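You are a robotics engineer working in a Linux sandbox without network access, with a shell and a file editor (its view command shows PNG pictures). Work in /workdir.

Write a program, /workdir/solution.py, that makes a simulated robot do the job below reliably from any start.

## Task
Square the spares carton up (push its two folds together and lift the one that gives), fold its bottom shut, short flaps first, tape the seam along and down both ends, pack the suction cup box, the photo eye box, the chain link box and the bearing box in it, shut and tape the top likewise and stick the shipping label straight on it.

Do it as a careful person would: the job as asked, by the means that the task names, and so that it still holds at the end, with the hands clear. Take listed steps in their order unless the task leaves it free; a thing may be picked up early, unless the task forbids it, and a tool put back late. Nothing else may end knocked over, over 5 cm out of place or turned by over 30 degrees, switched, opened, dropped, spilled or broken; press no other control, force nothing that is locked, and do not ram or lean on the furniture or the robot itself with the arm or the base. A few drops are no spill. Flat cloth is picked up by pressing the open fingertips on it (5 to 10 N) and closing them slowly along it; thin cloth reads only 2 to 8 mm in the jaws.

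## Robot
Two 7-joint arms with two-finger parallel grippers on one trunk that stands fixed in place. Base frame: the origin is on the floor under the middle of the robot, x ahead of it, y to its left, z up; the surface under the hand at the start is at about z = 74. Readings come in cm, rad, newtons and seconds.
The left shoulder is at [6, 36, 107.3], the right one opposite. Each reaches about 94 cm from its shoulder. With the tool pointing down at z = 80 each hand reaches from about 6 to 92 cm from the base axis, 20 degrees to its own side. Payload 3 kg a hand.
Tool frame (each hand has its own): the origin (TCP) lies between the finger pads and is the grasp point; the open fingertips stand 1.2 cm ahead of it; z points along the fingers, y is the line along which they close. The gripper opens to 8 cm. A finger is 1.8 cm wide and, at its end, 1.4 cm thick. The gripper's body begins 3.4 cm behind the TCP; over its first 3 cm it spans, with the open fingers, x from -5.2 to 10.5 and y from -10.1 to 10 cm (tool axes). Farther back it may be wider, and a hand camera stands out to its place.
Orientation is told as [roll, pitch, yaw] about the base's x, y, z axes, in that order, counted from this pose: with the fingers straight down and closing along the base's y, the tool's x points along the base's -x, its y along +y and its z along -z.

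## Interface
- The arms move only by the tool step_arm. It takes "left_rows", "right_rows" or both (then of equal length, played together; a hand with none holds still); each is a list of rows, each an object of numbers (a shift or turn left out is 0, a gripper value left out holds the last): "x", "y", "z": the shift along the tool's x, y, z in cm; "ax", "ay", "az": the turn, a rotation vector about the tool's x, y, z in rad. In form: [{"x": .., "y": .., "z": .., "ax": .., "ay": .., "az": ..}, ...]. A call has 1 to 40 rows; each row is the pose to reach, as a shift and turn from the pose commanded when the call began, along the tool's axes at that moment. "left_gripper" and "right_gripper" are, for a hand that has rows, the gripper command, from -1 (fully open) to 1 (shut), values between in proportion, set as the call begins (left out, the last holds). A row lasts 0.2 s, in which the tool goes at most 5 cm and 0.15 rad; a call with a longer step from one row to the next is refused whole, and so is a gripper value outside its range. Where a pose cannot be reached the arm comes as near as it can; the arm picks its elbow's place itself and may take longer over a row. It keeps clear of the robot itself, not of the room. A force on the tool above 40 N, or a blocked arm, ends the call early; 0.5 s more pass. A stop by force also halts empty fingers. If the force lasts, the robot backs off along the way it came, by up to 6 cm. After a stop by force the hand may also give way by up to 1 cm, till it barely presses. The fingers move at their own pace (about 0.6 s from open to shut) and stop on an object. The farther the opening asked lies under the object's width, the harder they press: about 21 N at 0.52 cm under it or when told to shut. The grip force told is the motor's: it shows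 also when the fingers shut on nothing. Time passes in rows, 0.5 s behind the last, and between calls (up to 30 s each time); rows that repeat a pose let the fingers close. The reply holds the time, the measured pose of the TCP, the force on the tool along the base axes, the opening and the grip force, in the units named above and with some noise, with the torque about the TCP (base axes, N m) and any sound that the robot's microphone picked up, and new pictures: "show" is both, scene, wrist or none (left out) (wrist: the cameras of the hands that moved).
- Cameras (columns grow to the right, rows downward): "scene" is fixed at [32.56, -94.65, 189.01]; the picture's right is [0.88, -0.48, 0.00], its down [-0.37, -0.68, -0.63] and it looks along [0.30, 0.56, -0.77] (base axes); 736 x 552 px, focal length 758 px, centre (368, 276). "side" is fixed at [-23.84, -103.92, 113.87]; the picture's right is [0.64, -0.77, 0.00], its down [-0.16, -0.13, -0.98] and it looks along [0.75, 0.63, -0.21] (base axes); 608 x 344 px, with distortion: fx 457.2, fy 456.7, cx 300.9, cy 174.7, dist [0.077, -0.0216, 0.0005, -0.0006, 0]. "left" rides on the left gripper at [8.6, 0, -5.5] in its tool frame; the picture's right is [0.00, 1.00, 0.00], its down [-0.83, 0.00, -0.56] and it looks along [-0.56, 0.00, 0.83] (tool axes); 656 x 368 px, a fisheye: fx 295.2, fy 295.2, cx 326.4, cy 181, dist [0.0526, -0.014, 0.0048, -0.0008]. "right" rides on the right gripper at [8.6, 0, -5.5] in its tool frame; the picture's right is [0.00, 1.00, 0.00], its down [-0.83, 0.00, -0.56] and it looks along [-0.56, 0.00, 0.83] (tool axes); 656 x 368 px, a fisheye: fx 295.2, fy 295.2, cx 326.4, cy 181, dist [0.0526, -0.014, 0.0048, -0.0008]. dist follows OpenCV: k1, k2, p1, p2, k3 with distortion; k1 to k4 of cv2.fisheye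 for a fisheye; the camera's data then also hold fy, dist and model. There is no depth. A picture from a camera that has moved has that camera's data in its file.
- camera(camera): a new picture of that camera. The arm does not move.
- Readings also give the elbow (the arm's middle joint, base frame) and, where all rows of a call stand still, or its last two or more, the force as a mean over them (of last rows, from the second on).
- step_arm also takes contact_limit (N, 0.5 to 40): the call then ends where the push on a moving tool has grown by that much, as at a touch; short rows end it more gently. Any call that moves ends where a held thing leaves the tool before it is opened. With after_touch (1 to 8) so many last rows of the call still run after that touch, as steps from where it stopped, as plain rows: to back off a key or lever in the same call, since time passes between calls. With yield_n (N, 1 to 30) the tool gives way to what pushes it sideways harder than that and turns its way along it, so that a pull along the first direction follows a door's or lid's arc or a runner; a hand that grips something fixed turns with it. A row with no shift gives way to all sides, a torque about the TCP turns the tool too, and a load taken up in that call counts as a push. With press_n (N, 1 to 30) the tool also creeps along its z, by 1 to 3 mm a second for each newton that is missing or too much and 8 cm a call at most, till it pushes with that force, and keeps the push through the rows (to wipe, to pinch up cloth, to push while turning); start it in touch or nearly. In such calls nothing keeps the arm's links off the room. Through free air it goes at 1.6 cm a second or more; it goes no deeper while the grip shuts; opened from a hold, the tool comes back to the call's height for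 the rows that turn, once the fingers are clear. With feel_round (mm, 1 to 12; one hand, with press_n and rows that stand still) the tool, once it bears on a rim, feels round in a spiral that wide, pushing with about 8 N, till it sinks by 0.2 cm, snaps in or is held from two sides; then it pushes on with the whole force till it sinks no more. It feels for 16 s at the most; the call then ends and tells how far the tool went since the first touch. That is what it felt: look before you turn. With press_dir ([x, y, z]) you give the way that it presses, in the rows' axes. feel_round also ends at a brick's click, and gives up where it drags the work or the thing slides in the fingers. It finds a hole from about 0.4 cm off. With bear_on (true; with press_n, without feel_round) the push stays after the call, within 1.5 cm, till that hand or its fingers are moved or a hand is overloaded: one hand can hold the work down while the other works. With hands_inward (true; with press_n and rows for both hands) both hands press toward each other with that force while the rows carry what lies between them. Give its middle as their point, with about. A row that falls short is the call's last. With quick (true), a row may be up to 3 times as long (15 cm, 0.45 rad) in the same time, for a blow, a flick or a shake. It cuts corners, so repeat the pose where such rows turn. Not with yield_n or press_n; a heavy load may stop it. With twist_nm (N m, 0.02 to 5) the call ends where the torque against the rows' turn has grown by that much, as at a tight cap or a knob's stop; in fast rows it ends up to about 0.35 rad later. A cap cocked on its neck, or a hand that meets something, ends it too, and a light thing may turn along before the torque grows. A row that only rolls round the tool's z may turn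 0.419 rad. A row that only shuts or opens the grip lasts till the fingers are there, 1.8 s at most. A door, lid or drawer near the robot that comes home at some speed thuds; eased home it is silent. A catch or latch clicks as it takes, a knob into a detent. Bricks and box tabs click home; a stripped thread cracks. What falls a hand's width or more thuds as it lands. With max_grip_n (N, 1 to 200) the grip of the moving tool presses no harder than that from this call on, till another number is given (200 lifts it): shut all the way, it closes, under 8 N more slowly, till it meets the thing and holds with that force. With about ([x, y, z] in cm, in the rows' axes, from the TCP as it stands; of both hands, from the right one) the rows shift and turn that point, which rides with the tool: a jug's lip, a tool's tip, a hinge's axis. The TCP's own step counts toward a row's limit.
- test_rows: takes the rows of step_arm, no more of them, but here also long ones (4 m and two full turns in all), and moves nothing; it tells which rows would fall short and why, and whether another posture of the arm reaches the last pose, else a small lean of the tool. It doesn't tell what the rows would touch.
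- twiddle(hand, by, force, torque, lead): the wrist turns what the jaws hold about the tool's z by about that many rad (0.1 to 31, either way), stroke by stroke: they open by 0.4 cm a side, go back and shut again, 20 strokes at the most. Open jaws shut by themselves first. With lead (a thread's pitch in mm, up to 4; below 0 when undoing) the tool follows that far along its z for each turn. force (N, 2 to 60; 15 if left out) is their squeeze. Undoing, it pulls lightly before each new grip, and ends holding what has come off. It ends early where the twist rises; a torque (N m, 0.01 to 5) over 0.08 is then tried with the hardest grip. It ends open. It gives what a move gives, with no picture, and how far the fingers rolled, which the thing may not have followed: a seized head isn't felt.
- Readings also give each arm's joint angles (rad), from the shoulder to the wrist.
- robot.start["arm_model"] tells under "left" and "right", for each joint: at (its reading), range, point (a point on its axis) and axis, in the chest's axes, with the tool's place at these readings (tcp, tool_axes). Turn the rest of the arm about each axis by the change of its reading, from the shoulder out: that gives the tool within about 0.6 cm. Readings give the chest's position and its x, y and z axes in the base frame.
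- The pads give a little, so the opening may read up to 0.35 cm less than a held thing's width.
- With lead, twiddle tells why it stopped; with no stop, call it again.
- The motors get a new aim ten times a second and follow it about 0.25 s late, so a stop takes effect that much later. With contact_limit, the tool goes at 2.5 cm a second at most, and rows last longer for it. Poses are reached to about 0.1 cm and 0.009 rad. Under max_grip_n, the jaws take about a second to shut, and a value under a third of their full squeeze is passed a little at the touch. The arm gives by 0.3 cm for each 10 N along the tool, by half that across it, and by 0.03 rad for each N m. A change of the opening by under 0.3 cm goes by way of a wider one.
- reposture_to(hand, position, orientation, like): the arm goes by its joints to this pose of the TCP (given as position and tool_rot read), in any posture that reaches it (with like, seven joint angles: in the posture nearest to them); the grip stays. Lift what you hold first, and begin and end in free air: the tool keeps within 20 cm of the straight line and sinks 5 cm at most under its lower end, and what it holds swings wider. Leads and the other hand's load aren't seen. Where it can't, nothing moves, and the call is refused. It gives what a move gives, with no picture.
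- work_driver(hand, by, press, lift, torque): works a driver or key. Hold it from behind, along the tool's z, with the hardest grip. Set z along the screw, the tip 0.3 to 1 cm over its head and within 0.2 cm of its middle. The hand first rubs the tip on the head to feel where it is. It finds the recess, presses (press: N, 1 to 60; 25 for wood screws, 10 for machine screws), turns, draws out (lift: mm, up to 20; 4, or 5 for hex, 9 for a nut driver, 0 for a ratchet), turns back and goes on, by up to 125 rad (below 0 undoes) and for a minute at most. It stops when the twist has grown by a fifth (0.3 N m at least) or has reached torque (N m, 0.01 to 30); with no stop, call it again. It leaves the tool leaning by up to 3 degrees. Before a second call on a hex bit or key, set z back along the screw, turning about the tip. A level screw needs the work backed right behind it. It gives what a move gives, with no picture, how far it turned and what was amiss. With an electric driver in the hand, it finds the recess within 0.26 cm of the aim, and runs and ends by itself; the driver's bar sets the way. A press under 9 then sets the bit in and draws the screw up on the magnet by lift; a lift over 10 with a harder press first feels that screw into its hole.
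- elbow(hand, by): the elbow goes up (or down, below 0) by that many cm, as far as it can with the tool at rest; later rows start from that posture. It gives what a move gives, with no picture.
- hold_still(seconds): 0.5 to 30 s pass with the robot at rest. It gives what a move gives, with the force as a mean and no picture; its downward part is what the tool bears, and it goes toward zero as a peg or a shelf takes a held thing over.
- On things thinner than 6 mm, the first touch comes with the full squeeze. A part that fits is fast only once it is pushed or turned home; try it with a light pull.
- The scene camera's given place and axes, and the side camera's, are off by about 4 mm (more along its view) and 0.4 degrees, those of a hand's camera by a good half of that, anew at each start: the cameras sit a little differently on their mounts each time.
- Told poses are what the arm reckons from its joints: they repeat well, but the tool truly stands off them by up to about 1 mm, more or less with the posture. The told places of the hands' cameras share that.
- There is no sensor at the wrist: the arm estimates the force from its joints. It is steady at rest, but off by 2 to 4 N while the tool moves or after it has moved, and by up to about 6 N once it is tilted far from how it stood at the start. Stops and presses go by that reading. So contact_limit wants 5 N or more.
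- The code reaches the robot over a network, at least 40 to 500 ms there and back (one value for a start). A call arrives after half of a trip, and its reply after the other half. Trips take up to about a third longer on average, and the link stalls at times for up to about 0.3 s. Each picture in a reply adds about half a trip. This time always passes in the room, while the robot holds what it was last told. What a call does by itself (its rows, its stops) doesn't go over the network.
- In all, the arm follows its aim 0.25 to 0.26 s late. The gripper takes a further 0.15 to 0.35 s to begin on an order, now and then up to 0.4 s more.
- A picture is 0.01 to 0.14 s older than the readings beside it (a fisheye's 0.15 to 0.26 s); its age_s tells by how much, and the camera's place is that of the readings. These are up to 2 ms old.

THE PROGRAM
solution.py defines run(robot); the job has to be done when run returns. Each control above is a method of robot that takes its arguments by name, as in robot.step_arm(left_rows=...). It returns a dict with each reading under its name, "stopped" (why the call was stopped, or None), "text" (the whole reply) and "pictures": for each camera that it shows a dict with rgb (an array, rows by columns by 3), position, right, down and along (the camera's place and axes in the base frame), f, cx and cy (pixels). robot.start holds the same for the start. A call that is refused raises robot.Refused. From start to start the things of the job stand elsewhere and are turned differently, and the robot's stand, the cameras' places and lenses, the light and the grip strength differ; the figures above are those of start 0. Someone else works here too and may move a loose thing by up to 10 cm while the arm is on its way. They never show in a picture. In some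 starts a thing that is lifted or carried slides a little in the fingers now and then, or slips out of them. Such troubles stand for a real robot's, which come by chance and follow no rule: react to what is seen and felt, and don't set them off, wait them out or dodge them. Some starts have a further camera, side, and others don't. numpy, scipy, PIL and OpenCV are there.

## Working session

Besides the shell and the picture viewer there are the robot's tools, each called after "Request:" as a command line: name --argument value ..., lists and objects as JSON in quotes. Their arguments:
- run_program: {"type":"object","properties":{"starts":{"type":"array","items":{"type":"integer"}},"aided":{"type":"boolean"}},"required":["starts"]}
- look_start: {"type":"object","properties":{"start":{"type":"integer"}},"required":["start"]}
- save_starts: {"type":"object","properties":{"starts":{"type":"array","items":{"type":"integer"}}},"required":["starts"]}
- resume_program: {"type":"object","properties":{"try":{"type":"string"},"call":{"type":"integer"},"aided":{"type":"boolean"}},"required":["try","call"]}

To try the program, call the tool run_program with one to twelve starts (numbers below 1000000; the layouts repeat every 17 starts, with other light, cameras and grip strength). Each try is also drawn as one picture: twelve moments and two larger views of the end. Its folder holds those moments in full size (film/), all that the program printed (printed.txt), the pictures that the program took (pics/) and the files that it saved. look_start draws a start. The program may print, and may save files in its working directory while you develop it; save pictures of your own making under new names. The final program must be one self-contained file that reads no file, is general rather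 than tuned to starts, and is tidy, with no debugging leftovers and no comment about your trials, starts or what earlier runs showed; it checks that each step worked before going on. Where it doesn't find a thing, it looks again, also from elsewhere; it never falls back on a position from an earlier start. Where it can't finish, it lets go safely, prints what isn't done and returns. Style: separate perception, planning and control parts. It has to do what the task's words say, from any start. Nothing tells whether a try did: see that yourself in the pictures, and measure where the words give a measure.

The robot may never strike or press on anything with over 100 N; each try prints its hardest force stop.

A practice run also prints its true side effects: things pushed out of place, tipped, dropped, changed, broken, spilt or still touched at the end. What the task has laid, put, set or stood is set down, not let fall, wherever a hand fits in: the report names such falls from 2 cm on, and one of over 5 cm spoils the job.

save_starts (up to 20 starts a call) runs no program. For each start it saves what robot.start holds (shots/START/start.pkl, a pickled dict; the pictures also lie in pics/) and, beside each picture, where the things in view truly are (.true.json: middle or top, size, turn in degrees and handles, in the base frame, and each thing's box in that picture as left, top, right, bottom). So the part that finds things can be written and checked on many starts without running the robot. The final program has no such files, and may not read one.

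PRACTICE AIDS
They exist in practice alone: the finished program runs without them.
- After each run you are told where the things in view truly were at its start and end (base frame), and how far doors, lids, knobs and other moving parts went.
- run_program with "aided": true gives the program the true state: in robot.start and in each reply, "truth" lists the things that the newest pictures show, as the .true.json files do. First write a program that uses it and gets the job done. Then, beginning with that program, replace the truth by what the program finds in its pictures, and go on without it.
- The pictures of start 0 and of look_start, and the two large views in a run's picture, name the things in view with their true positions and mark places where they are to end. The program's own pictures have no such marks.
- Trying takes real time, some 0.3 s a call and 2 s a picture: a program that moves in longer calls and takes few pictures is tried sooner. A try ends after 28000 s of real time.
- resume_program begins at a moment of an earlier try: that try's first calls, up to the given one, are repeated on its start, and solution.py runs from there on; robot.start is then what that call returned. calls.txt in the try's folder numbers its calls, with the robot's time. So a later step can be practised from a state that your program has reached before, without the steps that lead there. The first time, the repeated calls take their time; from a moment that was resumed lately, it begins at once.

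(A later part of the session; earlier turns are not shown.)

```bash
cd /workdir && cat src/0_head.py src/1_geometry.py src/2_things.py
```

```text
"""Erects, packs, tapes and labels the spares carton.

Parts: geometry, models of the things, model of the arms, perception, planning,
control, and the job itself. Lengths are in cm, forces in N, joint angles in rad
and all other angles in degrees.
"""
import itertools
from contextlib import suppress
from copy import copy
from dataclasses import dataclass, field, replace
from functools import cache, cached_property, lru_cache
from typing import NamedTuple

import cv2
import numpy as np
from scipy.ndimage import map_coordinates
from scipy.optimize import least_squares
from scipy.sparse.csgraph import dijkstra
from scipy.spatial import cKDTree
from scipy.spatial.transform import Rotation

LEFT, RIGHT = HANDS = ("left", "right")
OTHER = {LEFT: RIGHT, RIGHT: LEFT}


class Trouble(Exception):
    """A step did not come out as it should."""


# ==================================================================== geometry

UP = np.array([0.0, 0.0, 1.0])


def sin(angle):
    return np.sin(np.radians(angle))


def cos(angle):
    return np.cos(np.radians(angle))


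def rx(angle):
    c, s = cos(angle), sin(angle)
    return np.array([[1, 0, 0], [0, c, -s], [0, s, c]])


def ry(angle):
    c, s = cos(angle), sin(angle)
    return np.array([[c, 0, s], [0, 1, 0], [-s, 0, c]])


def rz(angle):
    c, s = cos(angle), sin(angle)
    return np.array([[c, -s, 0], [s, c, 0], [0, 0, 1]])


def norm(vectors):
    return np.linalg.norm(vectors, axis=-1)


def unit(vectors):
    return vectors / (norm(vectors)[..., None] + 1e-12)


def mix(start, end, share):
    return start + (end - start) * share


def wrapped(angle, period=360):
    return (angle + period / 2) % period - period / 2


def shares(count):
    """Equal shares of a way, without its start."""
    count = max(1, int(np.ceil(count)))
    return np.arange(1, count + 1) / count


class Pose(NamedTuple):
    p: np.ndarray
    R: np.ndarray

    def __matmul__(self, other):
        return Pose(self.p + self.R @ other.p, self.R @ other.R)

    def inverse(self):
        return Pose(-self.p @ self.R, self.R.T)

    def to_base(self, points):
        return self.p + np.asarray(points) @ self.R.T

    def to_local(self, points):
        return (np.asarray(points) - self.p) @ self.R

    def moved(self, x=0.0, y=0.0, yaw=0.0):
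        """Shifted along the base's axes and turned about its own upright."""
        return Pose(self.p + (x, y, 0), rz(yaw) @ self.R)

    def raised(self, height):
        return Pose(self.p + height * UP, self.R)

    def toward(self, other, share):
        turn = Rotation.from_matrix(self.R.T @ other.R).as_rotvec()
        return Pose(mix(self.p, other.p, share), self.R @ Rotation.from_rotvec(turn * share).as_matrix())

    def distance(self, other):
        return norm(other.p - self.p)

    def angle(self, other):
        return np.degrees(np.arccos(np.clip((np.sum(self.R * other.R) - 1) / 2, -1, 1)))

    @property
    def yaw(self):
        return np.degrees(np.arctan2(-self.R[0, 1], self.R[1, 1]))


def at(x=0.0, y=0.0, z=0.0, axes=None):
    return Pose(np.array([x, y, z], float), np.eye(3) if axes is None else axes)


class Block(NamedTuple):
    """A cuboid: the pose of its middle and its half sizes."""
    pose: Pose
    half: tuple

    def distances(self, points):
        """Distance of each point from the surface, below zero inside."""
        beyond = np.abs(self.pose.to_local(points)) - self.half
        return norm(np.maximum(beyond, 0)) + np.minimum(beyond.max(-1), 0)

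    def crossed(self, eye, points):
        """Whether the lines from the eye to the points pass through the inside."""
        start, inner = self.pose.to_local(eye), np.subtract(self.half, 0.015)
        rays = self.pose.to_local(points) - start + 1e-9
        lows, highs = (-inner - start) / rays, (inner - start) / rays
        return np.minimum(lows, highs).max(-1).clip(min=0) < np.maximum(lows, highs).min(-1).clip(max=1)

    def balls(self, spacing=2.5):
        """The surface as a cloud of balls (x, y, z, radius) without size."""
        axes = [np.linspace(-1, 1, 2 + int(2 * half / spacing)) for half in self.half]
        grid = np.array(list(itertools.product(*axes)))
        points = self.pose.to_base(grid[np.abs(grid).max(1) == 1] * self.half)
        return np.c_[points, np.zeros(len(points))]


def pieces_of(line):
    """A line through some points as its pieces, each a start and an end."""
    return np.stack([line[:-1], line[1:]], 1)


@cache
def cuboid_edges(half):
    corners = {tuple(corner * (np.array(half) > 0.1)) for corner in np.array(list(itertools.product((-1, 1), repeat=3))) * half}
    pairs = [pair for pair in np.array(list(itertools.combinations(sorted(corners), 2))) if (pair[0] != pair[1]).sum() == 1]
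    return np.vstack([pieces_of(np.linspace(start, end, 1 + round(norm(end - start) / 1.1))) for start, end in pairs])


def circle(middle, radius):
    angles = np.linspace(0, 360, max(13, round(7 * radius)))
    return pieces_of(middle + radius * np.c_[cos(angles), sin(angles), 0 * angles])


def ball_row(start, end, radius, count):
    return np.c_[np.linspace(start, end, count), np.full(count, radius)]


def balls_of(blocks):
    return np.vstack([block.balls() for block in blocks])


def placed(balls, pose):
    return np.c_[pose.to_base(balls[:, :3]), balls[:, 3]]


def clearance(balls, blocks):
    return min(((block.distances(balls[:, :3]) - balls[:, 3]).min() for block in blocks), default=np.inf)


# ======================================================== models of the things

BENCH_Z = 74.0

BOARD = 0.17                # half the thickness of the board
HALF_LENGTH, HALF_WIDTH = 11.0, 7.5
FLAP = 7.5
LONG_CREASE, SHORT_CREASE = 5.07, 4.65
LID = LONG_CREASE + BOARD   # shut top or bottom, from the carton's middle
END = HALF_LENGTH + 2 * BOARD
BACK_FLAP, LEFT_FLAP, FRONT_FLAP, RIGHT_FLAP = range(4)
OPEN, SHUT = (0.0,) * 4, (90.0,) * 4


@dataclass(frozen=True)
class Thing:
    pose: Pose

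    def moved(self, x=0.0, y=0.0, yaw=0.0, up=0.0):
        return replace(self, pose=self.pose.moved(x, y, yaw).raised(up))

    def blocks(self):
        """The room that it takes."""
        raise NotImplementedError

    def solids(self):
        """What cannot be seen through."""
        return self.blocks()

    def outline(self):
        """Pieces of the edges that show in a picture."""
        return np.vstack([block.pose.to_base(cuboid_edges(tuple(block.half))) for block in self.blocks()])


@dataclass(frozen=True)
class Carton(Thing):
    """Its x runs across the seam, y along it and z toward the flaps that are worked on."""
    skew: float = 90.0      # angle between the walls
    flaps: tuple = OPEN
    under: float = 0.0      # angle of the four flaps at the other end

    @staticmethod
    def lying(x, y, yaw, skew=2.0):
        return Carton(at(x, y, BENCH_Z + 2 * BOARD + HALF_WIDTH * sin(skew), rz(yaw) @ ry(-90)), skew)

    @staticmethod
    def on_flaps(x, y, yaw, **state):
        return Carton(at(x, y, BENCH_Z + LONG_CREASE + FLAP, rz(yaw)), **state)

    @staticmethod
    def on_bottom(x, y, yaw, **state):
        return Carton(at(x, y, BENCH_Z + LID, rz(yaw)), under=90.0, **state)

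    @property
    def lies(self):
        return self.pose.R[2, 2] < 0.5

    def with_flap(self, which, angle):
        return replace(self, flaps=tuple(angle if i == which else old for i, old in enumerate(self.flaps)))

    def with_skew(self, skew):
        skew = np.clip(skew, 2, 150)
        return replace(self, skew=skew).moved(up=self.lies * HALF_WIDTH * (sin(skew) - sin(self.skew)))

    def toward(self, other, share):
        return replace(self, pose=self.pose.toward(other.pose, share), skew=mix(self.skew, other.skew, share))

    def wall(self, which):
        """Middle of a wall, x outward."""
        if which in (BACK_FLAP, FRONT_FLAP):
            local = at(BOARD + HALF_WIDTH * sin(self.skew), -HALF_WIDTH * cos(self.skew))
        else:
            local = at(0, HALF_LENGTH, 0, rz(self.skew)) @ at(BOARD)
        return self.pose @ at(axes=rz(180 * (which // 2))) @ local

    def flap(self, which, angle=None):
        """Middle of a flap's crease, x out of its outer face and z toward its edge."""
        angle = self.flaps[which] if angle is None else angle
        return self.wall(which) @ at(0, 0, SHORT_CREASE if which % 2 else LONG_CREASE, ry(-angle))

    def blocks(self):
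        blocks = []
        for which, angle in enumerate(self.flaps):
            wall = self.wall(which)
            half, crease = (HALF_WIDTH, SHORT_CREASE) if which % 2 else (HALF_LENGTH, LONG_CREASE)
            blocks.append(Block(wall, (BOARD, half, crease)))
            for end, fold in ((1, angle), (-1, self.under)):
                flap = wall @ at(0, 0, end * crease, ry(-end * fold)) @ at(0, 0, end * FLAP / 2)
                blocks.append(Block(flap, (BOARD, half - 0.1, FLAP / 2)))
        return blocks


@dataclass(frozen=True)
class Box(Thing):
    size: tuple

    def blocks(self):
        return [Block(self.pose, np.array(self.size) / 2)]

    def turned_like(self, other):
        """The same box, told by those of its axes that are nearest to another's."""
        quarters = int(round((other.pose.yaw - self.pose.yaw) / 90))
        length, width, height = self.size
        return Box(self.pose.moved(yaw=90 * quarters), (width, length, height) if quarters % 2 else self.size)


class Spare(NamedTuple):
    name: str
    size: tuple
    hue: float


SPARES = SUCTION_CUPS, PHOTO_EYE, CHAIN_LINKS, BEARINGS = (
    Spare("suction cup box", (8.5, 4.8, 3.6), 218),
    Spare("photo eye box", (9.0, 4.4, 3.0), 48),
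    Spare("chain link box", (7.0, 4.5, 2.6), 150),
    Spare("bearing box", (5.2, 5.0, 3.4), 0),
)


@dataclass(frozen=True)
class Gun(Thing):
    """Its x runs from the handle to the head and z along the roll's axis."""
    HEIGHT = 2.9
    HANDLE = Block(at(-8.85, -1.75), (6.5, 1.15, 1.6))
    HUB, HUB_RADIUS, ROLL_RADIUS = np.array([3.6, 0.9, 2.45]), 3.7, 5.35
    ROLLER = np.array([14.15, -5.05, 0.0])

    def blocks(self):
        parts = (self.HANDLE, Block(at(3.6, 0.9), (5.0, 5.0, 2.7)), Block(at(11.5, -3.7), (3.8, 2.5, 2.7)))
        return [Block(self.pose @ part.pose, part.half) for part in parts]


@dataclass(frozen=True)
class Label(Thing):
    """Its x runs from the end that stands out of the feeder to the other."""
    HALF = (5.7, 3.8, 0.02)
    HEIGHT = 7.5

    def blocks(self):
        return [Block(self.pose, self.HALF)]

    def feeder(self):
        return Block(self.pose @ at(2.6, 0, -self.HEIGHT / 2), (5.9, 6.0, self.HEIGHT / 2 - 0.05))


@dataclass
class World:
    """Where the things were seen last."""
    front: float            # edges of the bench
    left: float
    carton: Carton
    gun: Gun
    label: Label
    boxes: dict = field(default_factory=dict)       # on the bench, by Spare
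    packed: dict = field(default_factory=dict)      # in the carton's frame, by Spare

    def bench(self):
        return Block(at(self.front + 50, self.left - 100, BENCH_Z - 5), (50, 100, 5))

    def things(self, without=()):
        things = [self.carton, self.gun, self.label, *self.boxes.values()]
        kept = [thing for thing in things if thing is not None and not any(thing is other for other in without)]
        return [self.label.feeder()] + [block for thing in kept for block in thing.blocks()]

    def obstacles(self, without=()):
        return [self.bench()] + self.things(without)
```

```bash
cd /workdir && cat src/3_arm.py src/4_camera.py src/5a_fitting.py src/5b_finding.py
```

```text
# =========================================================== model of the arms

SHOULDER = np.array([6.0, -36.0, 107.3])    # of the right arm; the left is its mirror image
MIRROR = {LEFT: np.diag([1.0, -1.0, 1.0]), RIGHT: np.eye(3)}
UPPER_ARM, ELBOW_CRANK, FOREARM, WRIST_CRANK, HAND_LENGTH = 31.6, 8.25, 38.4, 8.8, 20.7
JOINT_MIN = np.array([-2.862, -1.728, -2.862, 0.467, -2.862, -0.576, -3.648])
JOINT_MAX = np.array([2.862, 1.728, 2.862, 3.037, 2.862, 3.124, 2.077])

WIDE_OPEN = 8.0
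FINGER = 1.4                # thickness
TIP = 1.2                   # fingertips, ahead of the TCP
TIP_SIDE = 0.9              # half a finger's width
CAMERA = at(8.6, 0, -5.5, np.array([[0, -0.828, -0.561], [1, 0, 0], [0, -0.561, 0.828]]))
PALM = np.vstack([
    *(ball_row((x, -9.6, z), (x, 9.6, z), 0.8, 11) for x in (-1.3, 1.3) for z in (-4.1, -7.1, -10.1)),
    ball_row((-3.6, 0, -5.9), (-3.6, 0, -6.5), 2.0, 2),
    ball_row((3, 0, -10), (8, 0, -8), 1.0, 3),
    *(ball_row((x, -0.75, z), (x, 0.75, z), 0.6, 2) for x in (8.2, 10.7) for z in (-5.3, -7.8)),
    ball_row((0, -5.5, -13), (0, 5.5, -13), 3.6, 5),
    ball_row((0, 0, -16), (0, 0, -24), 5.3, 3),
])


def hanging(azimuth, lean=0.0):
    """Axes of a tool that points down, its camera toward azimuth and its fingers leaning that way."""
    return rz(azimuth) @ ry(-lean) @ rx(180)


def drawn_in(hand, pose, by):
    """The pose brought level toward the hand's shoulder."""
    return Pose(pose.p + by * unit((MIRROR[hand] @ SHOULDER - pose.p) * (1, 1, 0)), pose.R)


def hand_balls(gap):
    side = (gap + FINGER) / 2
    return np.vstack([PALM, *(ball_row((x, y, 0.55), (x, y, -2.8), 0.72, 4) for x in (-0.3, 0.3) for y in (-side, side))])


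def forward(hand, joints):
    """Pose of the TCP and a cloud of balls for the links."""
    angles = np.degrees(joints)
    axes = rz(angles[0]) @ ry(angles[1]) @ rz(angles[2])
    upper = SHOULDER + UPPER_ARM * axes[:, 2]
    elbow = upper + ELBOW_CRANK * axes[:, 0]
    axes = axes @ ry(angles[3])
    fore = elbow - ELBOW_CRANK * axes[:, 0]
    wrist = fore + FOREARM * axes[:, 2]
    axes = axes @ rz(angles[4]) @ ry(angles[5])
    tcp = wrist - WRIST_CRANK * axes[:, 0] + HAND_LENGTH * axes[:, 2]
    links = np.vstack([ball_row(SHOULDER, upper, 7.0, 4), ball_row(elbow, wrist, 6.8, 8)])
    mirror = MIRROR[hand]
    return Pose(mirror @ tcp, mirror @ axes @ rz(angles[6]) @ mirror), placed(links, at(axes=mirror))


def postures(hand, pose, samples=120):
    """All joint angles that reach a pose, for evenly spread angles of the last joint."""
    mirror = MIRROR[hand]
    x, y, z = (mirror @ pose.R @ mirror).T
    q7 = np.linspace(JOINT_MIN[6], JOINT_MAX[6], samples)[:, None]
    crank = np.cos(q7) * x - np.sin(q7) * y
    wrist = mirror @ pose.p - HAND_LENGTH * z + WRIST_CRANK * crank - SHOULDER
    upper, fore = np.hypot(UPPER_ARM, ELBOW_CRANK), np.hypot(FOREARM, ELBOW_CRANK)

    def dot(a, b):
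        return (a * b).sum(-1, keepdims=True)

    found = []
    with np.errstate(invalid="ignore"):
        q4 = JOINT_MIN[3] + np.arccos((dot(wrist, wrist) - upper ** 2 - fore ** 2) / (2 * upper * fore))
        across = ELBOW_CRANK * (np.cos(q4) - 1) - UPPER_ARM * np.sin(q4)
        along = ELBOW_CRANK * np.sin(q4) + UPPER_ARM * np.cos(q4) + FOREARM
        ahead, aside = dot(wrist, z), -dot(wrist, crank)
        for branch in (1, -1):
            q6 = np.arctan2(aside, ahead) + branch * np.arccos(along / np.hypot(ahead, aside))
            q6 = (q6 + 1.8) % (2 * np.pi) - 1.8
            z5, x5 = np.cos(q6) * z - np.sin(q6) * crank, np.sin(q6) * z + np.cos(q6) * crank
            x4 = (wrist - along * z5) / across
            q5 = np.arctan2(dot(x5, np.cross(z5, x4)), dot(x5, x4))
            z3, x3 = np.cos(q4) * z5 - np.sin(q4) * x4, np.sin(q4) * z5 + np.cos(q4) * x4
            for side in (1, -1):
                q1, q2 = np.arctan2(side * z3[:, 1:2], side * z3[:, :1]), side * np.arccos(z3[:, 2:])
                y2 = np.hstack([-np.sin(q1), np.cos(q1), 0 * q1])
                x2 = np.hstack([np.cos(q1) * np.cos(q2), np.sin(q1) * np.cos(q2), -np.sin(q2)])
                found.append(np.hstack([q1, q2, np.arctan2(dot(x3, y2), dot(x3, x2)), q4, q5, q6, q7]))
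        found = np.vstack(found)
        return found[joint_room(found) > 0.02]


def joint_room(joints):
    return np.minimum(joints - JOINT_MIN, JOINT_MAX - joints).min(-1)


def ease(joints):
    """High for a posture well inside the joints' ranges with the elbow up."""
    q1, q2, q3 = joints[..., 0], joints[..., 1], joints[..., 2]
    inward = np.maximum(np.sin(q1) * np.sin(q2) - 0.4, 0)
    return np.minimum(joint_room(joints), 0.6) - 0.12 * np.abs(q3) - 0.02 * np.abs(q1) - 0.4 * inward


def reach(hand, pose):
    """How far inside their ranges the joints can be at a pose."""
    return joint_room(postures(hand, pose)).max(initial=-1.0)


def nearest_posture(hand, pose, joints):
    options = postures(hand, pose, 300)
    return options[norm(options - joints).argmin()] if len(options) else None


def best_posture(hand, path):
    """The posture at the start of a path from which the arm follows it most easily, and its ease."""
    starts = postures(hand, path[0])
    starts = starts[np.argsort(-ease(starts))[:60]]
    joints, worst = starts, ease(starts)
    for pose in (start.toward(end, share) for start, end in zip(path, path[1:])
                 for share in shares(max(start.distance(end) / 8, start.angle(end) / 12))):
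        options = postures(hand, pose, 300)
        if not len(options) or not len(joints):
            return None, -np.inf
        steps = norm(joints[:, None] - options)
        joints = options[(steps ** 2 + np.maximum(0.45 - joint_room(options), 0) ** 2).argmin(1)]
        worst = np.where(steps.min(1) > 0.9, -np.inf, np.minimum(worst, ease(joints)))
    if not len(starts) or worst.max() == -np.inf:
        return None, -np.inf
    best = (worst + 0.2 * ease(starts)).argmax()
    return starts[best], worst[best]


# ======================================================== perception: pictures

DIRECTIONS = 12


def edge_filter(angle):
    rows, columns = np.mgrid[-6:7, -6:7]
    across, along = columns * cos(angle) + rows * sin(angle), rows * cos(angle) - columns * sin(angle)
    kernel = across * np.exp(-across ** 2 / 1.6 - along ** 2 / 16)
    return 2 * kernel / np.abs(kernel).sum()


class Picture:
    """A hand camera's fisheye picture; the camera's x points right, its y down and its z ahead."""

    def __init__(self, data, hand, mounting, gap, other_arm):
        self.hand, self.rgb, self.gap, self.other_arm = hand, np.asarray(data["rgb"], np.uint8), gap, other_arm
        axes = np.column_stack([data["right"], data["down"], data["along"]])
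        self.told = Pose(np.array(data["position"], float), Rotation.from_matrix(axes).as_matrix())
        self.pose = self.told @ mounting
        self.focal, self.centre = np.array([data["f"], data["fy"]]), np.array([data["cx"], data["cy"]])
        self.bend = [*data["dist"][::-1], 1.0]

    def pixels(self, points):
        local = self.pose.to_local(points)
        off_axis = np.arctan2(norm(local[..., :2]), local[..., 2]).clip(max=1.45)[..., None]
        return self.centre + self.focal * unit(local[..., :2]) * off_axis * np.polyval(self.bend, off_axis ** 2)

    def local_rays(self, pixels):
        flat = (pixels - self.centre) / self.focal
        off_axis = bent = norm(flat)[..., None]
        for _ in range(8):
            off_axis = bent / np.polyval(self.bend, off_axis ** 2)
        return np.concatenate([unit(flat) * np.sin(off_axis), np.cos(off_axis)], -1)

    def on_level(self, pixels, height):
        rays = self.local_rays(pixels) @ self.pose.R.T
        return self.pose.p + rays * ((height - self.pose.p[2]) / np.minimum(rays[..., 2:], -0.02))

    def frames(self, pixels):
        """Whether pixels lie inside the lens's circle and beside the hand's own fingers."""
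        flat = (pixels - self.centre) / self.focal
        past_finger, down = np.abs(flat[..., 0]) - 0.044 * self.gap, flat[..., 1]
        on_hand = (down > 0.5) | (down > 0.23) & (past_finger > -0.03) & (past_finger < 0.9 * down)
        return (norm(flat) < 1.09) & ~on_hand & ((pixels > 3) & (pixels < np.subtract(self.rgb.shape[1::-1], 4))).all(-1)

    def shows(self, points, blocks):
        """Whether points are in the picture and not behind one of the blocks or the other arm."""
        seen, eye = self.frames(self.pixels(points)), self.pose.p
        for block in blocks:
            seen[seen] = ~block.crossed(eye, points[seen])
        rays, balls = points[seen] - eye, self.other_arm[:, :3] - eye
        along = np.clip(unit(rays) @ balls.T, 0, None)
        near = norm(balls) ** 2 - along ** 2 < self.other_arm[:, 3].clip(1.2, 5.0) ** 2
        seen[seen] = ~(near & (along < norm(rays)[:, None])).any(1)
        return seen

    def colours(self, points):
        columns, rows = np.clip(self.pixels(points).round().astype(int), 0, np.subtract(self.rgb.shape[1::-1], 1)).T
        return self.hsv[rows, columns]

    @cached_property
    def hsv(self):
        return cv2.cvtColor(cv2.GaussianBlur(self.rgb.astype(np.float32) / 255, (0, 0), 0.8), cv2.COLOR_RGB2HSV)

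    @cached_property
    def edges(self):
        """For each direction, from 0 to 1 how clearly an edge runs through each pixel."""
        detail = np.log(self.rgb.astype(np.float32) + 16)
        detail -= cv2.GaussianBlur(detail, (0, 0), 5)
        angles = np.arange(DIRECTIONS) * 180 / DIRECTIONS
        steps = np.array([np.sqrt((cv2.filter2D(detail, -1, edge_filter(angle)) ** 2).mean(-1)) for angle in angles])
        faint = 0.025 + 2.5 * np.median(steps[:, 40:240:3, 100:-100:3])
        rows, columns = np.indices(self.rgb.shape[:2], np.float32)
        clear = np.maximum(steps - np.roll(steps, DIRECTIONS // 2, 0), 0) * (steps > 0.7 * steps.max(0))
        for step, kept, angle in zip(steps, clear, angles):
            x, y = float(cos(angle)), float(sin(angle))
            for side in (-1, 1):
                kept *= step >= cv2.remap(step, columns + side * x, rows + side * y, cv2.INTER_LINEAR)
        return clear ** 3 / (clear ** 3 + faint ** 3)

    def remounted(self, mounting):
        other = copy(self)
        other.pose, other.edges = self.told @ mounting, self.edges
        return other

    @lru_cache(maxsize=24)
    def nearness(self, slack):
        """Like edges, but within so many pixels, and less what is found all around anyway."""
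        disc = cv2.getStructuringElement(cv2.MORPH_ELLIPSE, (2 * slack + 1,) * 2)
        wide = [cv2.GaussianBlur(cv2.dilate(edges, disc), (0, 0), slack / 2) for edges in self.edges]
        return np.array([near - 0.7 * cv2.blur(near, (25 + 4 * slack,) * 2) for near in wide], np.float16)


# ================================== perception: fitting a thing's model to edges

class Sighting(NamedTuple):
    """Those pieces of an outline that a picture should show."""
    picture: Picture
    which: np.ndarray
    points: np.ndarray
    pixels: np.ndarray
    normals: np.ndarray
    directions: np.ndarray

    def nearness(self, slack, shifts=np.zeros(3)):
        """How well each piece, shifted so, is met by an edge within that many cm."""
        picture = self.picture
        size = slack * picture.focal[0] / np.median(norm(self.points - picture.pose.p))
        pixels = picture.pixels(self.points + shifts[..., None, :])
        framed = picture.frames(pixels)
        columns, rows = np.moveaxis(pixels.round().astype(int), -1, 0) * framed
        return (picture.nearness(2 ** max(0, round(np.log2(size))))[self.directions, rows, columns].astype(float) - 0.1) * framed

    def pull(self, reach):
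        """The pixels on the edges near the pieces, and their weights."""
        offsets = np.linspace(-2.5, 2.5, 41) * reach
        columns, rows = (self.pixels[:, None] + offsets[:, None] * self.normals[:, None]).transpose(2, 0, 1)
        edges = map_coordinates(self.picture.edges, np.broadcast_arrays(self.directions[:, None], rows, columns), order=1)
        weights = edges * np.exp(-(offsets / reach) ** 2 / 2) + 1e-6
        return self.pixels + self.normals * (weights ** 2 @ offsets / (weights ** 2).sum(1))[:, None], np.sqrt(weights.max(1))


def sightings(pictures, thing, around=()):
    pieces, solids, found = thing.outline(), [*thing.solids(), *around], []
    points = pieces.mean(1)
    for picture in pictures:
        starts, ends = picture.pixels(pieces).transpose(1, 0, 2)
        pixels, normals = picture.pixels(points), unit(ends - starts)[:, ::-1] * (1, -1)
        directions = np.round(np.arctan2(normals[:, 1], normals[:, 0]) / np.pi * DIRECTIONS).astype(int) % DIRECTIONS
        which = np.flatnonzero(picture.shows(points, solids) & (norm(ends - starts) > 1.5))
        if len(which):
            found.append(Sighting(picture, which, points[which], pixels[which], normals[which], directions[which]))
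    return found


def agreement(pictures, thing, around=(), slack=0.25):
    """How well each piece of the outline that should show does so; pieces that fall together share one vote."""
    votes, weights = [np.zeros(1)], [np.ones(1)]
    for seen in sightings(pictures, thing, around):
        spots = cKDTree(np.c_[seen.pixels, 4 * cos(seen.directions * 360 / DIRECTIONS), 4 * sin(seen.directions * 360 / DIRECTIONS)])
        votes.append(seen.nearness(slack))
        weights.append(1 / spots.query_ball_point(spots.data, 4.5, return_length=True))
    votes, weights = np.concatenate(votes), np.concatenate(weights)
    return Agreement(votes @ weights, votes @ weights / weights.sum())


class Agreement(NamedTuple):
    total: float
    mean: float


def searched(pictures, thing, span, turn, step, around=()):
    """The thing shifted and turned, in steps, to where its outline is best met."""
    line = np.arange(-round(span / step), round(span / step) + 1) * step
    shifts = np.array([(x, y, 0) for x in line for y in line if np.hypot(x, y) <= span + step / 2])
    radius = norm((thing.outline().mean(1) - thing.pose.p)[:, :2]).mean()
    best, best_score = thing, -np.inf
    for yaw in np.linspace(-turn, turn, 1 + 2 * round(np.radians(turn) * radius / step)):
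        turned = thing.moved(yaw=yaw)
        scores = sum((seen.nearness(0.6 * step, shifts).sum(1) for seen in sightings(pictures, turned, around)), -0.01 * norm(shifts))
        if scores.max() > best_score:
            best, best_score = turned.moved(*shifts[scores.argmax(), :2]), scores.max()
    return best


def best_change(scene, spreads, around=(), reaches=(4, 3, 2, 1.5, 1.2, 1.2)):
    """The change, of about these sizes, with which scene(change) gives pictures and a thing that agree."""
    change = np.zeros(len(spreads))
    for reach in reaches:
        pictures, thing = scene(change)
        pulls = [(pictures.index(seen.picture), seen, *seen.pull(reach)) for seen in sightings(pictures, thing, around)]

        def misses(change):
            pictures, thing = scene(change)
            points = thing.outline().mean(1)
            return np.concatenate([change / spreads] + [
                weights * ((pictures[number].pixels(points[seen.which]) - goals) * seen.normals).sum(1)
                for number, seen, goals, weights in pulls])

        change = least_squares(misses, change, x_scale=spreads, loss="soft_l1", max_nfev=3).x
    return change


def refined(pictures, vary, spreads, around=()):
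    return vary(*best_change(lambda change: (pictures, vary(*change)), spreads, around))


# ============================================== perception: finding the things

ON_BENCH = (0.5, 0.5, 3.0)      # spreads of a shift and a turn


def reshaped(pictures, carton, around=()):
    """The carton with its walls and flaps at the angles that the pictures show."""
    def best(options):
        return max(options, key=lambda option: agreement(pictures, option, around, 0.4).total + 2 * (option is options[0]))

    def vary(x, y, yaw, skew, *flaps):
        return replace(carton.moved(x, y, yaw), flaps=tuple(np.add(carton.flaps, flaps))).with_skew(carton.skew + skew)

    for which in () if carton.lies else (BACK_FLAP, FRONT_FLAP, LEFT_FLAP, RIGHT_FLAP):
        carton = best([carton] + [carton.with_flap(which, angle) for angle in range(-95, 96, 5)])
    return refined(pictures, vary, ON_BENCH + (3,) * 5, around)


def find_carton(pictures, guesses, around=()):
    def fitted(guess, span, turn):
        found = searched(pictures, searched(pictures, guess, span, turn, 1.2, around), 1.2, 6, 0.4, around)
        return reshaped(pictures, found, around)

    for span, turn, enough in ((2.4, 10, 0.4), (13, 50, 0.25)):
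        found = max((fitted(guess, span, turn) for guess in guesses), key=lambda found: agreement(pictures, found, around))
        if agreement(pictures, found, around).mean > enough:
            return found
    return None
```

```bash
cd /workdir && cat src/6_routines.py
```

```text
# ================================================== planning: how the hands move

class Waypoint(NamedTuple):
    left: Pose = None
    right: Pose = None
    load: object = None         # the thing that the hands move, as it then stands

    def poses(self):
        return {hand: pose for hand, pose in zip(HANDS, self) if pose is not None}


class Stroke(NamedTuple):
    """A routine is a list of strokes. Its first one is in free air, with the work in view."""
    waypoints: tuple
    speed: float = 12.0         # cm/s
    gap: float = None           # of the fingers, set as the stroke begins
    dwell: float = 0.0          # seconds of rest at its end
    limit: float = None         # push that tells of an unplanned touch
    holds: float = None         # thickness that has to be between the fingers afterwards
    press: np.ndarray = None    # force that takes the place of the waypoints' position along it


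def stroke(*waypoints, **how):
    return Stroke(waypoints, **how)


def pinch(waypoint, thickness):
    return stroke(waypoint, gap=0.0, dwell=0.8, holds=thickness)


TOUCH = 12.0
END_OF = {LEFT: LEFT_FLAP, RIGHT: RIGHT_FLAP}
MID_TIP, CAMERA_TIP, BACK_TIP = (np.array([x, 0, TIP]) for x in (0, TIP_SIDE, -TIP_SIDE))


def touching(frame, point, axes, fingertip):
    """The tool with these axes and a point of its fingertips at a point, both told in a frame."""
    return frame @ at(*point, axes) @ at(*-fingertip)


def pushing(carton, which, angle, lever, axes, fingertip=MID_TIP, aside=0.0, onto_face=1.0):
    """The tool with a fingertip on the outer face of a flap; its axes are told in the wall's frame."""
    axes = ry(angle) @ axes
    stand_off = BOARD + onto_face * np.abs(axes[0, :2]) @ (TIP_SIDE, FINGER / 2)
    return touching(carton.flap(which, angle), (stand_off, aside, lever), axes, fingertip)


def gliding(carton, spot, count=8):
    """The carton on its way to a spot, just over the bench."""
    return [carton.toward(spot, share).moved(up=0.7) for share in np.linspace(0, 1, count)]


def dragging(carton, spot, turn_by=1.0):
    """Slides the flat carton under the fingertips; it has turned at that share of the way."""
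    def on_top(flat, up=0.0):
        height = flat.wall(BACK_FLAP).p[2] + BOARD + TIP + up
        return Waypoint(right=at(*flat.pose.p[:2], height, hanging(flat.pose.yaw - 90)), load=flat)

    def between(share):
        turned = carton.pose.toward(spot.pose, min(1.0, share / turn_by))
        return replace(spot, pose=Pose(mix(carton.pose.p, spot.pose.p, share), turned.R))

    return [stroke(on_top(carton, 16), gap=WIDE_OPEN),
            stroke(on_top(carton, 1)),
            stroke(on_top(between(0)), press=-12 * UP, dwell=1.6),
            stroke(*(on_top(between(share)) for share in shares(14)), speed=3.5, press=-12 * UP),
            stroke(on_top(spot, 14))]


def opening(carton):
    """Pushes the folds of the flat carton together and lifts the right one."""
    ground = at(*carton.wall(FRONT_FLAP).p[:2], BENCH_Z, rz(carton.pose.yaw))

    def left(y, z, tilt=6.0):
        return touching(ground, (0, y, z), hanging(90, -tilt), BACK_TIP)

    def right(y, z):
        return touching(ground, (0, y, z), hanging(-90), BACK_TIP)

    def under_fold(skew, slack, below):
        return right(-10.8 - 2 * HALF_WIDTH * cos(skew) - slack, 2 * HALF_WIDTH * sin(skew) - below)

    def raising(share):
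        return Waypoint(left(11.5, 0.3 + 1.5 * share, 6 + 22 * min(1, 1.2 * share)),
                        under_fold(mix(26, 82, share), min(0.3, 1.5 * share), 0.35 + 1.8 * share))

    inward = ground.R[:, 1]
    return [stroke(Waypoint(left(12.3, 16), right(-27.2, 16)), gap=2.8),
            stroke(Waypoint(left(12.3, 2), right(-27.2, 2))),
            stroke(Waypoint(left(12.3, 0.3), right(-27.2, 0.25)), limit=TOUCH),
            stroke(Waypoint(left(11.5, 0.3), right(-26.5, 0.25)), speed=4),
            stroke(Waypoint(right=right(-25.4, 0.25)), press=10 * inward, dwell=1.6),
            stroke(Waypoint(right=right(-25.0, 0.25)), press=26 * inward, dwell=0.8),
            stroke(Waypoint(right=right(-25.0, 2.75)), press=26 * inward, speed=1.0),
            stroke(Waypoint(right=right(-24.3, 6.25)), press=10 * inward, speed=1.25),
            stroke(*(raising(share) for share in shares(24)), dwell=1.0),
            stroke(*(Waypoint(right=under_fold(mix(82, 36, share), 0.3 + share, 2.15 - share)) for share in shares(12))),
            stroke(Waypoint(left(15, 20, 10), right(-28.5, 20)))]


def standing_up(carton, spot):
    """Takes the opened carton by its upper near flap and sets it on its far flaps."""
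    def by_flap(tube, pitch, back=0.0, up=0.0):
        tool = tube.flap(BACK_FLAP, 0) @ at(0, -6, 6.2 + back, ry(pitch) @ hanging(90, 35))
        return Waypoint(right=tool.raised(up), load=tube)

    def rising(share):
        tube, tilt = carton.toward(spot, share), 90 * share
        lowest = (HALF_WIDTH * sin(tube.skew) + 2 * BOARD) * cos(tilt) + (LONG_CREASE + FLAP) * sin(tilt)
        return by_flap(tube.moved(up=BENCH_Z + lowest + 1.0 - tube.pose.p[2]), max(0.0, 20 - tilt))

    return [stroke(by_flap(carton, 38, back=3, up=14), gap=3.2),
            stroke(by_flap(carton, 20, back=4)),
            stroke(by_flap(carton, 20), limit=TOUCH),
            pinch(by_flap(carton, 20), 2 * BOARD),
            stroke(*(rising(share) for share in shares(18)), holds=2 * BOARD),
            stroke(by_flap(spot, 0), speed=2),
            stroke(by_flap(spot, 0), gap=1.2, dwell=0.4),
            stroke(by_flap(spot, 0, up=4), speed=6)]


def by_short_flaps(carton, up=0.0, splay=None):
    def tool(which):
        angle = carton.flaps[which] if splay is None else -splay
        return (carton.flap(which, angle) @ at(0, 0, 6, ry(max(0, angle + 5)) @ hanging(-90))).raised(up)

    return Waypoint(tool(LEFT_FLAP), tool(RIGHT_FLAP), carton)


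def carrying_by_flaps(carton, spot, overbend=None, splay=5.0):
    """Takes the open carton to a spot; walls that are bent over on the way spring back to square."""
    def carried(start, end, count):
        return (by_short_flaps(tube, splay=5) for tube in gliding(start, end, count))

    if overbend is None:
        way = [stroke(*carried(carton, spot, 14))]
    else:
        bent = replace(spot.moved(yaw=(90 - overbend) / 3), skew=overbend)
        way = [stroke(*carried(carton, bent, 24), dwell=2.0), stroke(*carried(bent, spot, 9))]
    return [stroke(by_short_flaps(carton, 11), gap=np.interp(carton.skew, (25, 60), (2.0, 4.0))),
            stroke(by_short_flaps(carton, 3.2)),
            stroke(by_short_flaps(carton), limit=TOUCH),
            pinch(by_short_flaps(carton), 2 * BOARD),
            *way,
            stroke(by_short_flaps(spot, splay=5), speed=2, holds=2 * BOARD),
            stroke(by_short_flaps(spot, splay=splay), by_short_flaps(spot, splay=5), speed=2),
            stroke(by_short_flaps(spot, splay=5), gap=3.2, dwell=0.4),
            stroke(by_short_flaps(spot, 5, splay=5), speed=8)]


def by_ends(carton, slack, tilt=16.0, height=3.0):
    """Both hands with their fingertips at the end walls."""
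    fingertip = np.array([TIP_SIDE * np.clip((tilt - 90) / 4, -1, 1), 0, TIP])
    point = (BOARD + slack, 0, height - TIP_SIDE - fingertip[0])
    return Waypoint(*(touching(carton.wall(END_OF[hand]), point, hanging(0, -tilt), fingertip) for hand in HANDS), carton)


SQUEEZED = -0.32


def carrying_by_ends(carton, spot):
    return [stroke(by_ends(carton, 1.5, 6, 17), gap=WIDE_OPEN),
            stroke(by_ends(carton, 1.5)),
            stroke(by_ends(carton, SQUEEZED), speed=2),
            stroke(*(by_ends(tube, SQUEEZED) for tube in gliding(carton, spot, 14))),
            stroke(by_ends(spot, SQUEEZED), by_ends(spot, 2), speed=2.5),
            stroke(by_ends(spot, 3, height=16))]


def turning_over(carton, spot):
    """Rolls the carton between both hands about its long axis."""
    axis = at(0, 0, 1.0)
    aloft = Pose(np.array([spot.pose.p[0] - 4, spot.pose.p[1] + 1, BENCH_Z + 22]), spot.pose.R)
    rolled, landed = aloft @ at(axes=ry(180)), spot.pose @ at(axes=ry(180)) @ axis

    def held(pose, tilt, slack=SQUEEZED):
        return by_ends(replace(carton, pose=pose @ axis.inverse()), slack, tilt, axis.p[2] + TIP_SIDE)

    start = carton.pose @ axis
    return [stroke(by_ends(carton, 2, 30, 16), gap=WIDE_OPEN),
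            stroke(held(start, 40, 1.5)),
            stroke(held(start, 40), speed=2),
            stroke(*(held(start.toward(aloft, share), mix(40, 75, share)) for share in shares(12))),
            stroke(*(held(aloft @ at(axes=ry(180 * share)), mix(75, 110, share)) for share in shares(30))),
            stroke(held(rolled.toward(landed, 0.5), 110), held(landed.raised(1), 110), speed=8),
            stroke(held(landed.raised(0.05), 110), speed=1.5),
            stroke(held(landed, 110, 3), speed=3.5),
            stroke(held(landed.raised(22), 110, 6)._replace(load=None))]


def flaring(carton):
    """Bends the front flap outward, so that the hand's camera finds room over it."""
    def steadying(up=0.0):
        return (carton.flap(BACK_FLAP) @ at(0, 0, 4.7, hanging(90))).raised(up)

    def bending(angle, up=0.0):
        axes = ry(-angle) @ hanging(0, -np.interp(angle, (30, 110), (30, 8)))
        return touching(carton.flap(FRONT_FLAP, -angle), (-BOARD, 0, 6), axes, CAMERA_TIP).raised(up)

    def swing(start, end):
        return (Waypoint(right=bending(mix(start, end, share))) for share in shares(abs(end - start) / 6))

    return [stroke(Waypoint(steadying(12), bending(40, 16))),
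            stroke(Waypoint(left=steadying(4.5)), gap=4.0),
            stroke(Waypoint(left=steadying()), limit=TOUCH),
            pinch(Waypoint(left=steadying()), 2 * BOARD),
            stroke(Waypoint(right=bending(-12, 5)), Waypoint(right=bending(-12)), gap=WIDE_OPEN, speed=8),
            stroke(*swing(-12, 128), dwell=2.5),
            stroke(*swing(128, 60), Waypoint(right=bending(60, 18))),
            stroke(Waypoint(left=steadying()), gap=3.0, dwell=0.4),
            stroke(Waypoint(left=steadying(8)))]


def folding_short_flaps(carton):
    """Both at once and well past flat, each by the inner finger of a hand that straddles its wall."""
    def both(angle, up=0.0):
        share = np.clip((angle + 15) / 143, 0, 1)
        axes = ry(5 * (1 - share ** 2)) @ hanging(-90)
        inner_tip = MID_TIP + (0, (WIDE_OPEN + FINGER) / 2, 0)
        return Waypoint(*(pushing(carton, END_OF[hand], angle, mix(5.5, 3.3, share), axes, inner_tip, aside=-3.2).raised(up)
                          for hand in HANDS))

    first = min(0, carton.flaps[LEFT_FLAP], carton.flaps[RIGHT_FLAP]) - 15
    return [stroke(both(first, 12), gap=WIDE_OPEN),
            stroke(both(first, 3)),
            stroke(both(first), limit=TOUCH),
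            stroke(*(both(mix(first, 128, share)) for share in shares(24)), dwell=1.6),
            stroke(both(128, 14))]


def folding_long_flaps(carton):
    """The right hand keeps the short flaps down till the back flap lies on them."""
    def on_edge(which, angle, sink=0.4, up=0.0):
        onto_face = np.interp(angle, (35, 80), (0, 1))
        axes = hanging(0, -np.interp(angle, (0, 50), (12, 30)))
        return pushing(carton, which, angle, FLAP - sink - 0.9 * onto_face, axes, aside=4, onto_face=onto_face) @ at(z=-up)

    def on_face(angle, lever=5.8, up=0.0):
        return pushing(carton, FRONT_FLAP, angle, lever, hanging(0, -np.interp(angle, (-80, 0), (50, 25)))).raised(up)

    def on_short_flaps(up):
        return touching(carton.pose, (-4.7, 0, SHORT_CREASE + BOARD + up), hanging(180), MID_TIP)

    def edge_fold(hand, which, last):
        first = carton.flaps[which] - 1
        return [stroke(Waypoint(**{hand: on_edge(which, first, 0, 0.8)}), gap=2.0),
                stroke(Waypoint(**{hand: on_edge(which, first)}), speed=1),
                stroke(*(Waypoint(**{hand: on_edge(which, mix(first, last, share))}) for share in shares(24)))]

    if carton.flaps[FRONT_FLAP] > -20:
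        front = edge_fold(RIGHT, FRONT_FLAP, 91)
    else:
        below = carton.flaps[FRONT_FLAP] - 21
        front = [stroke(Waypoint(right=on_face(below, 10.5, 10)), Waypoint(right=on_face(below, 10.5))),
                 stroke(Waypoint(right=on_face(below)), speed=5),
                 stroke(*(Waypoint(right=on_face(mix(below, 95, share))) for share in shares(32)))]
    return [stroke(Waypoint(on_edge(BACK_FLAP, carton.flaps[BACK_FLAP], 0, 10), on_short_flaps(17)), gap=WIDE_OPEN),
            stroke(Waypoint(right=on_short_flaps(6))),
            stroke(Waypoint(right=on_short_flaps(-0.3)), speed=5),
            *edge_fold(LEFT, BACK_FLAP, 92),
            stroke(Waypoint(right=on_short_flaps(10)), speed=8),
            *front,
            stroke(front[-1].waypoints[-1], dwell=6.0),
            stroke(Waypoint(on_edge(BACK_FLAP, 20, 0, 4), on_edge(FRONT_FLAP, 20, 0, 4)), speed=7)]


def on_seam(carton, along, lean, up, across=0.0):
    return Waypoint(left=touching(carton.pose, (across, along, LID + up), hanging(90, -lean), CAMERA_TIP))


def holding_shut(carton):
    """The left hand presses both long flaps down, after bringing the one that stands higher inward."""
    back, front = carton.flaps[BACK_FLAP], carton.flaps[FRONT_FLAP]
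    higher = min(back, front, 50)
    across = np.sign(front - back) * np.interp(higher, (35, 50), (2.5, 0))
    edge = FLAP * cos(higher)
    return [stroke(on_seam(carton, 5, 25, 16, across), gap=WIDE_OPEN),
            stroke(on_seam(carton, 5, 25, edge + 1, across)),
            stroke(on_seam(carton, 5, 25, edge - 0.5, across), on_seam(carton, 5, 25, 4.3), on_seam(carton, 5, 25, -0.8), speed=3)]


GUN_GRIP = at(-7.2, -1.7, 0, hanging(180, -37))     # the tool in the gun's frame, on the bench
GUN_HELD = GUN_GRIP @ at(axes=ry(-4))               # and under the gun's weight
GUN_UPRIGHT = np.array([[0, 0, -1.0], [0, -1, 0], [-1, 0, 0]])


def gun_way(gun, held):
    """From the gun's place on the bench up into free air."""
    places = [gun.pose @ at(-back, 0, up) for back, up in ((0, 2.5), (0, 7), (9, 22))]
    return [Waypoint(right=place @ held, load=Gun(place)) for place in places]


def over_gun(gun):
    return Waypoint(right=gun.pose @ at(-3, 0, 17) @ GUN_GRIP)


def taking_gun(gun):
    tool = gun.pose @ GUN_GRIP
    return [stroke(over_gun(gun), gap=5.2),
            stroke(Waypoint(right=tool.raised(3.5))),
            stroke(Waypoint(right=tool), limit=TOUCH),
            pinch(Waypoint(right=tool), 2 * Gun.HANDLE.half[1]),
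            stroke(*gun_way(gun, GUN_HELD), speed=10, holds=2 * Gun.HANDLE.half[1])]


def returning_gun(gun, held):
    way = gun_way(gun, held)[::-1]
    tool = gun.pose @ held @ GUN_HELD.inverse() @ GUN_GRIP
    return [stroke(way[0]),
            stroke(*way[1:], speed=10),
            stroke(Waypoint(right=tool), speed=2),
            stroke(Waypoint(right=tool), gap=6.0, dwell=0.6),
            stroke(Waypoint(right=tool.raised(5)), over_gun(gun))]


def roller_at(carton, held, along, up, pitch):
    """The gun's roller over the seam, its handle pitched toward the way it goes."""
    gun = carton.pose @ at(0, along, LID + up, rx(-pitch) @ GUN_UPRIGHT) @ at(*-Gun.ROLLER)
    return Waypoint(right=gun @ held, load=Gun(gun))


def by_label(hand, label, back, up, pitch):
    """The fingers above and below the near end of a label that lies at this pose."""
    axes = ry(pitch - 90) @ hanging(-90 if hand == LEFT else 90)
    return Waypoint(**{hand: label @ at(-back, 0, up, axes)})


def taking_label(hand, label):
    def tool(back, up, pitch):
        return by_label(hand, label.pose, back, up, pitch)

    return [stroke(tool(18, 11, 33), gap=2.0),
            stroke(tool(9, 1.2, 33)),
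            stroke(tool(5.4, 0.5, 33), tool(5.1, 1.15, 27), speed=2),
            pinch(tool(5.1, 1.15, 27), 2 * Label.HALF[2]),
            stroke(tool(6.1, 2.65, 27), tool(10.1, 5.15, 27), speed=2.5),
            stroke(tool(15, 16, 27), speed=6, holds=2 * Label.HALF[2])]


def label_place(carton, hand=RIGHT):
    return carton.pose @ at(3.4, 0, LID, rz(-90 if hand == LEFT else 90))


def laying_label(hand, carton):
    def tool(back, up, pitch):
        return by_label(hand, label_place(carton, hand), back, up, pitch)

    return [stroke(tool(5, 13, 35)),
            stroke(tool(4.4, 8, 40), speed=5),
            stroke(tool(4.4, 5, 45), tool(4.4, 2.3, 47), speed=2.5),
            stroke(tool(4.6, 2.6, 47), gap=1.2, dwell=0.6),
            stroke(tool(9, 2.8, 47), speed=1.5),
            stroke(tool(12, 12, 47), speed=8)]


def dabbing_label(place):
    """Presses the label on, from its middle outward."""
    def tool(along, up=0.0):
        return Waypoint(right=touching(place, (along, 0, up), hanging(180, -8), CAMERA_TIP))

    routine = [stroke(tool(0, 14), gap=3.0)]
    for along in (0.0, -3.8, 3.8):
        routine += [stroke(tool(along, 2), tool(along, 0.3), speed=6),
                    stroke(tool(along), press=-9 * UP, dwell=1.4),
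                    stroke(tool(along, 2))]
    return routine + [stroke(tool(0, 14))]


class Grasp(NamedTuple):
    hand: str
    tool: Pose          # in the box's frame
    width: float
    gap: float

    def on(self, box, up=0.0, held=True):
        load = replace(box, pose=box.pose.raised(up))
        return Waypoint(load=load if held else None, **{self.hand: load.pose @ self.tool})


def taking_box(box, grasp):
    return [stroke(Waypoint(**{grasp.hand: box.pose @ grasp.tool @ at(z=-12)}), gap=grasp.gap),
            stroke(grasp.on(box, 3, held=False)),
            stroke(grasp.on(box, held=False), limit=TOUCH),
            pinch(grasp.on(box), grasp.width),
            stroke(grasp.on(box, 1.5), speed=5, holds=grasp.width)]


def setting_box(box, grasp, descent, height):
    """Carries a box that was just taken, its underside at that height, and lowers it through some places."""
    def aloft(share):
        pose = drawn_in(grasp.hand, box.pose, nearer).toward(descent[0].pose, share)
        return grasp.on(replace(box, pose=pose), height + box.size[2] / 2 - pose.p[2])

    place, lift = descent[-1], height - BENCH_Z
    nearer = np.clip(box.pose.p[0] - 66, 0, max(0, 1.5 * (lift - 10)))
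    return [stroke(grasp.on(box, min(lift, 9)), *(aloft(share) for share in np.linspace(0, 1, 7)), speed=14, holds=grasp.width),
            stroke(grasp.on(descent[0], min(lift, 11.5))),
            stroke(*(grasp.on(lower) for lower in descent), limit=TOUCH),
            stroke(grasp.on(place, held=False), gap=min(WIDE_OPEN, grasp.width + 1.4), dwell=0.6),
            stroke(grasp.on(place, 3, held=False), speed=6),
            stroke(aloft(1.0)._replace(load=None))]


def sliding_box(hand, axes, box, place):
    """Draws a box over the bench under the shut fingertips."""
    trailing = -0.6 * unit(place.pose.p - box.pose.p)
    lowest = MID_TIP + np.r_[np.clip(-5 * axes[2, :2], -1, 1) * (TIP_SIDE, FINGER), 0]

    def on_top(where, up=0.0, back=0.0):
        tool = touching(at(*where.pose.p + trailing), (0, 0, box.size[2] / 2 + up), axes, lowest)
        return Waypoint(**{hand: tool @ at(z=-back)})

    return [stroke(on_top(box, back=11), gap=3.0),
            stroke(on_top(box, 3), on_top(box, 0.6), gap=0.0, speed=8),
            stroke(on_top(box), press=-7 * UP, dwell=1.4),
            stroke(on_top(place), press=-7 * UP, speed=3),
            stroke(on_top(place, 3), on_top(place, back=11))]
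```

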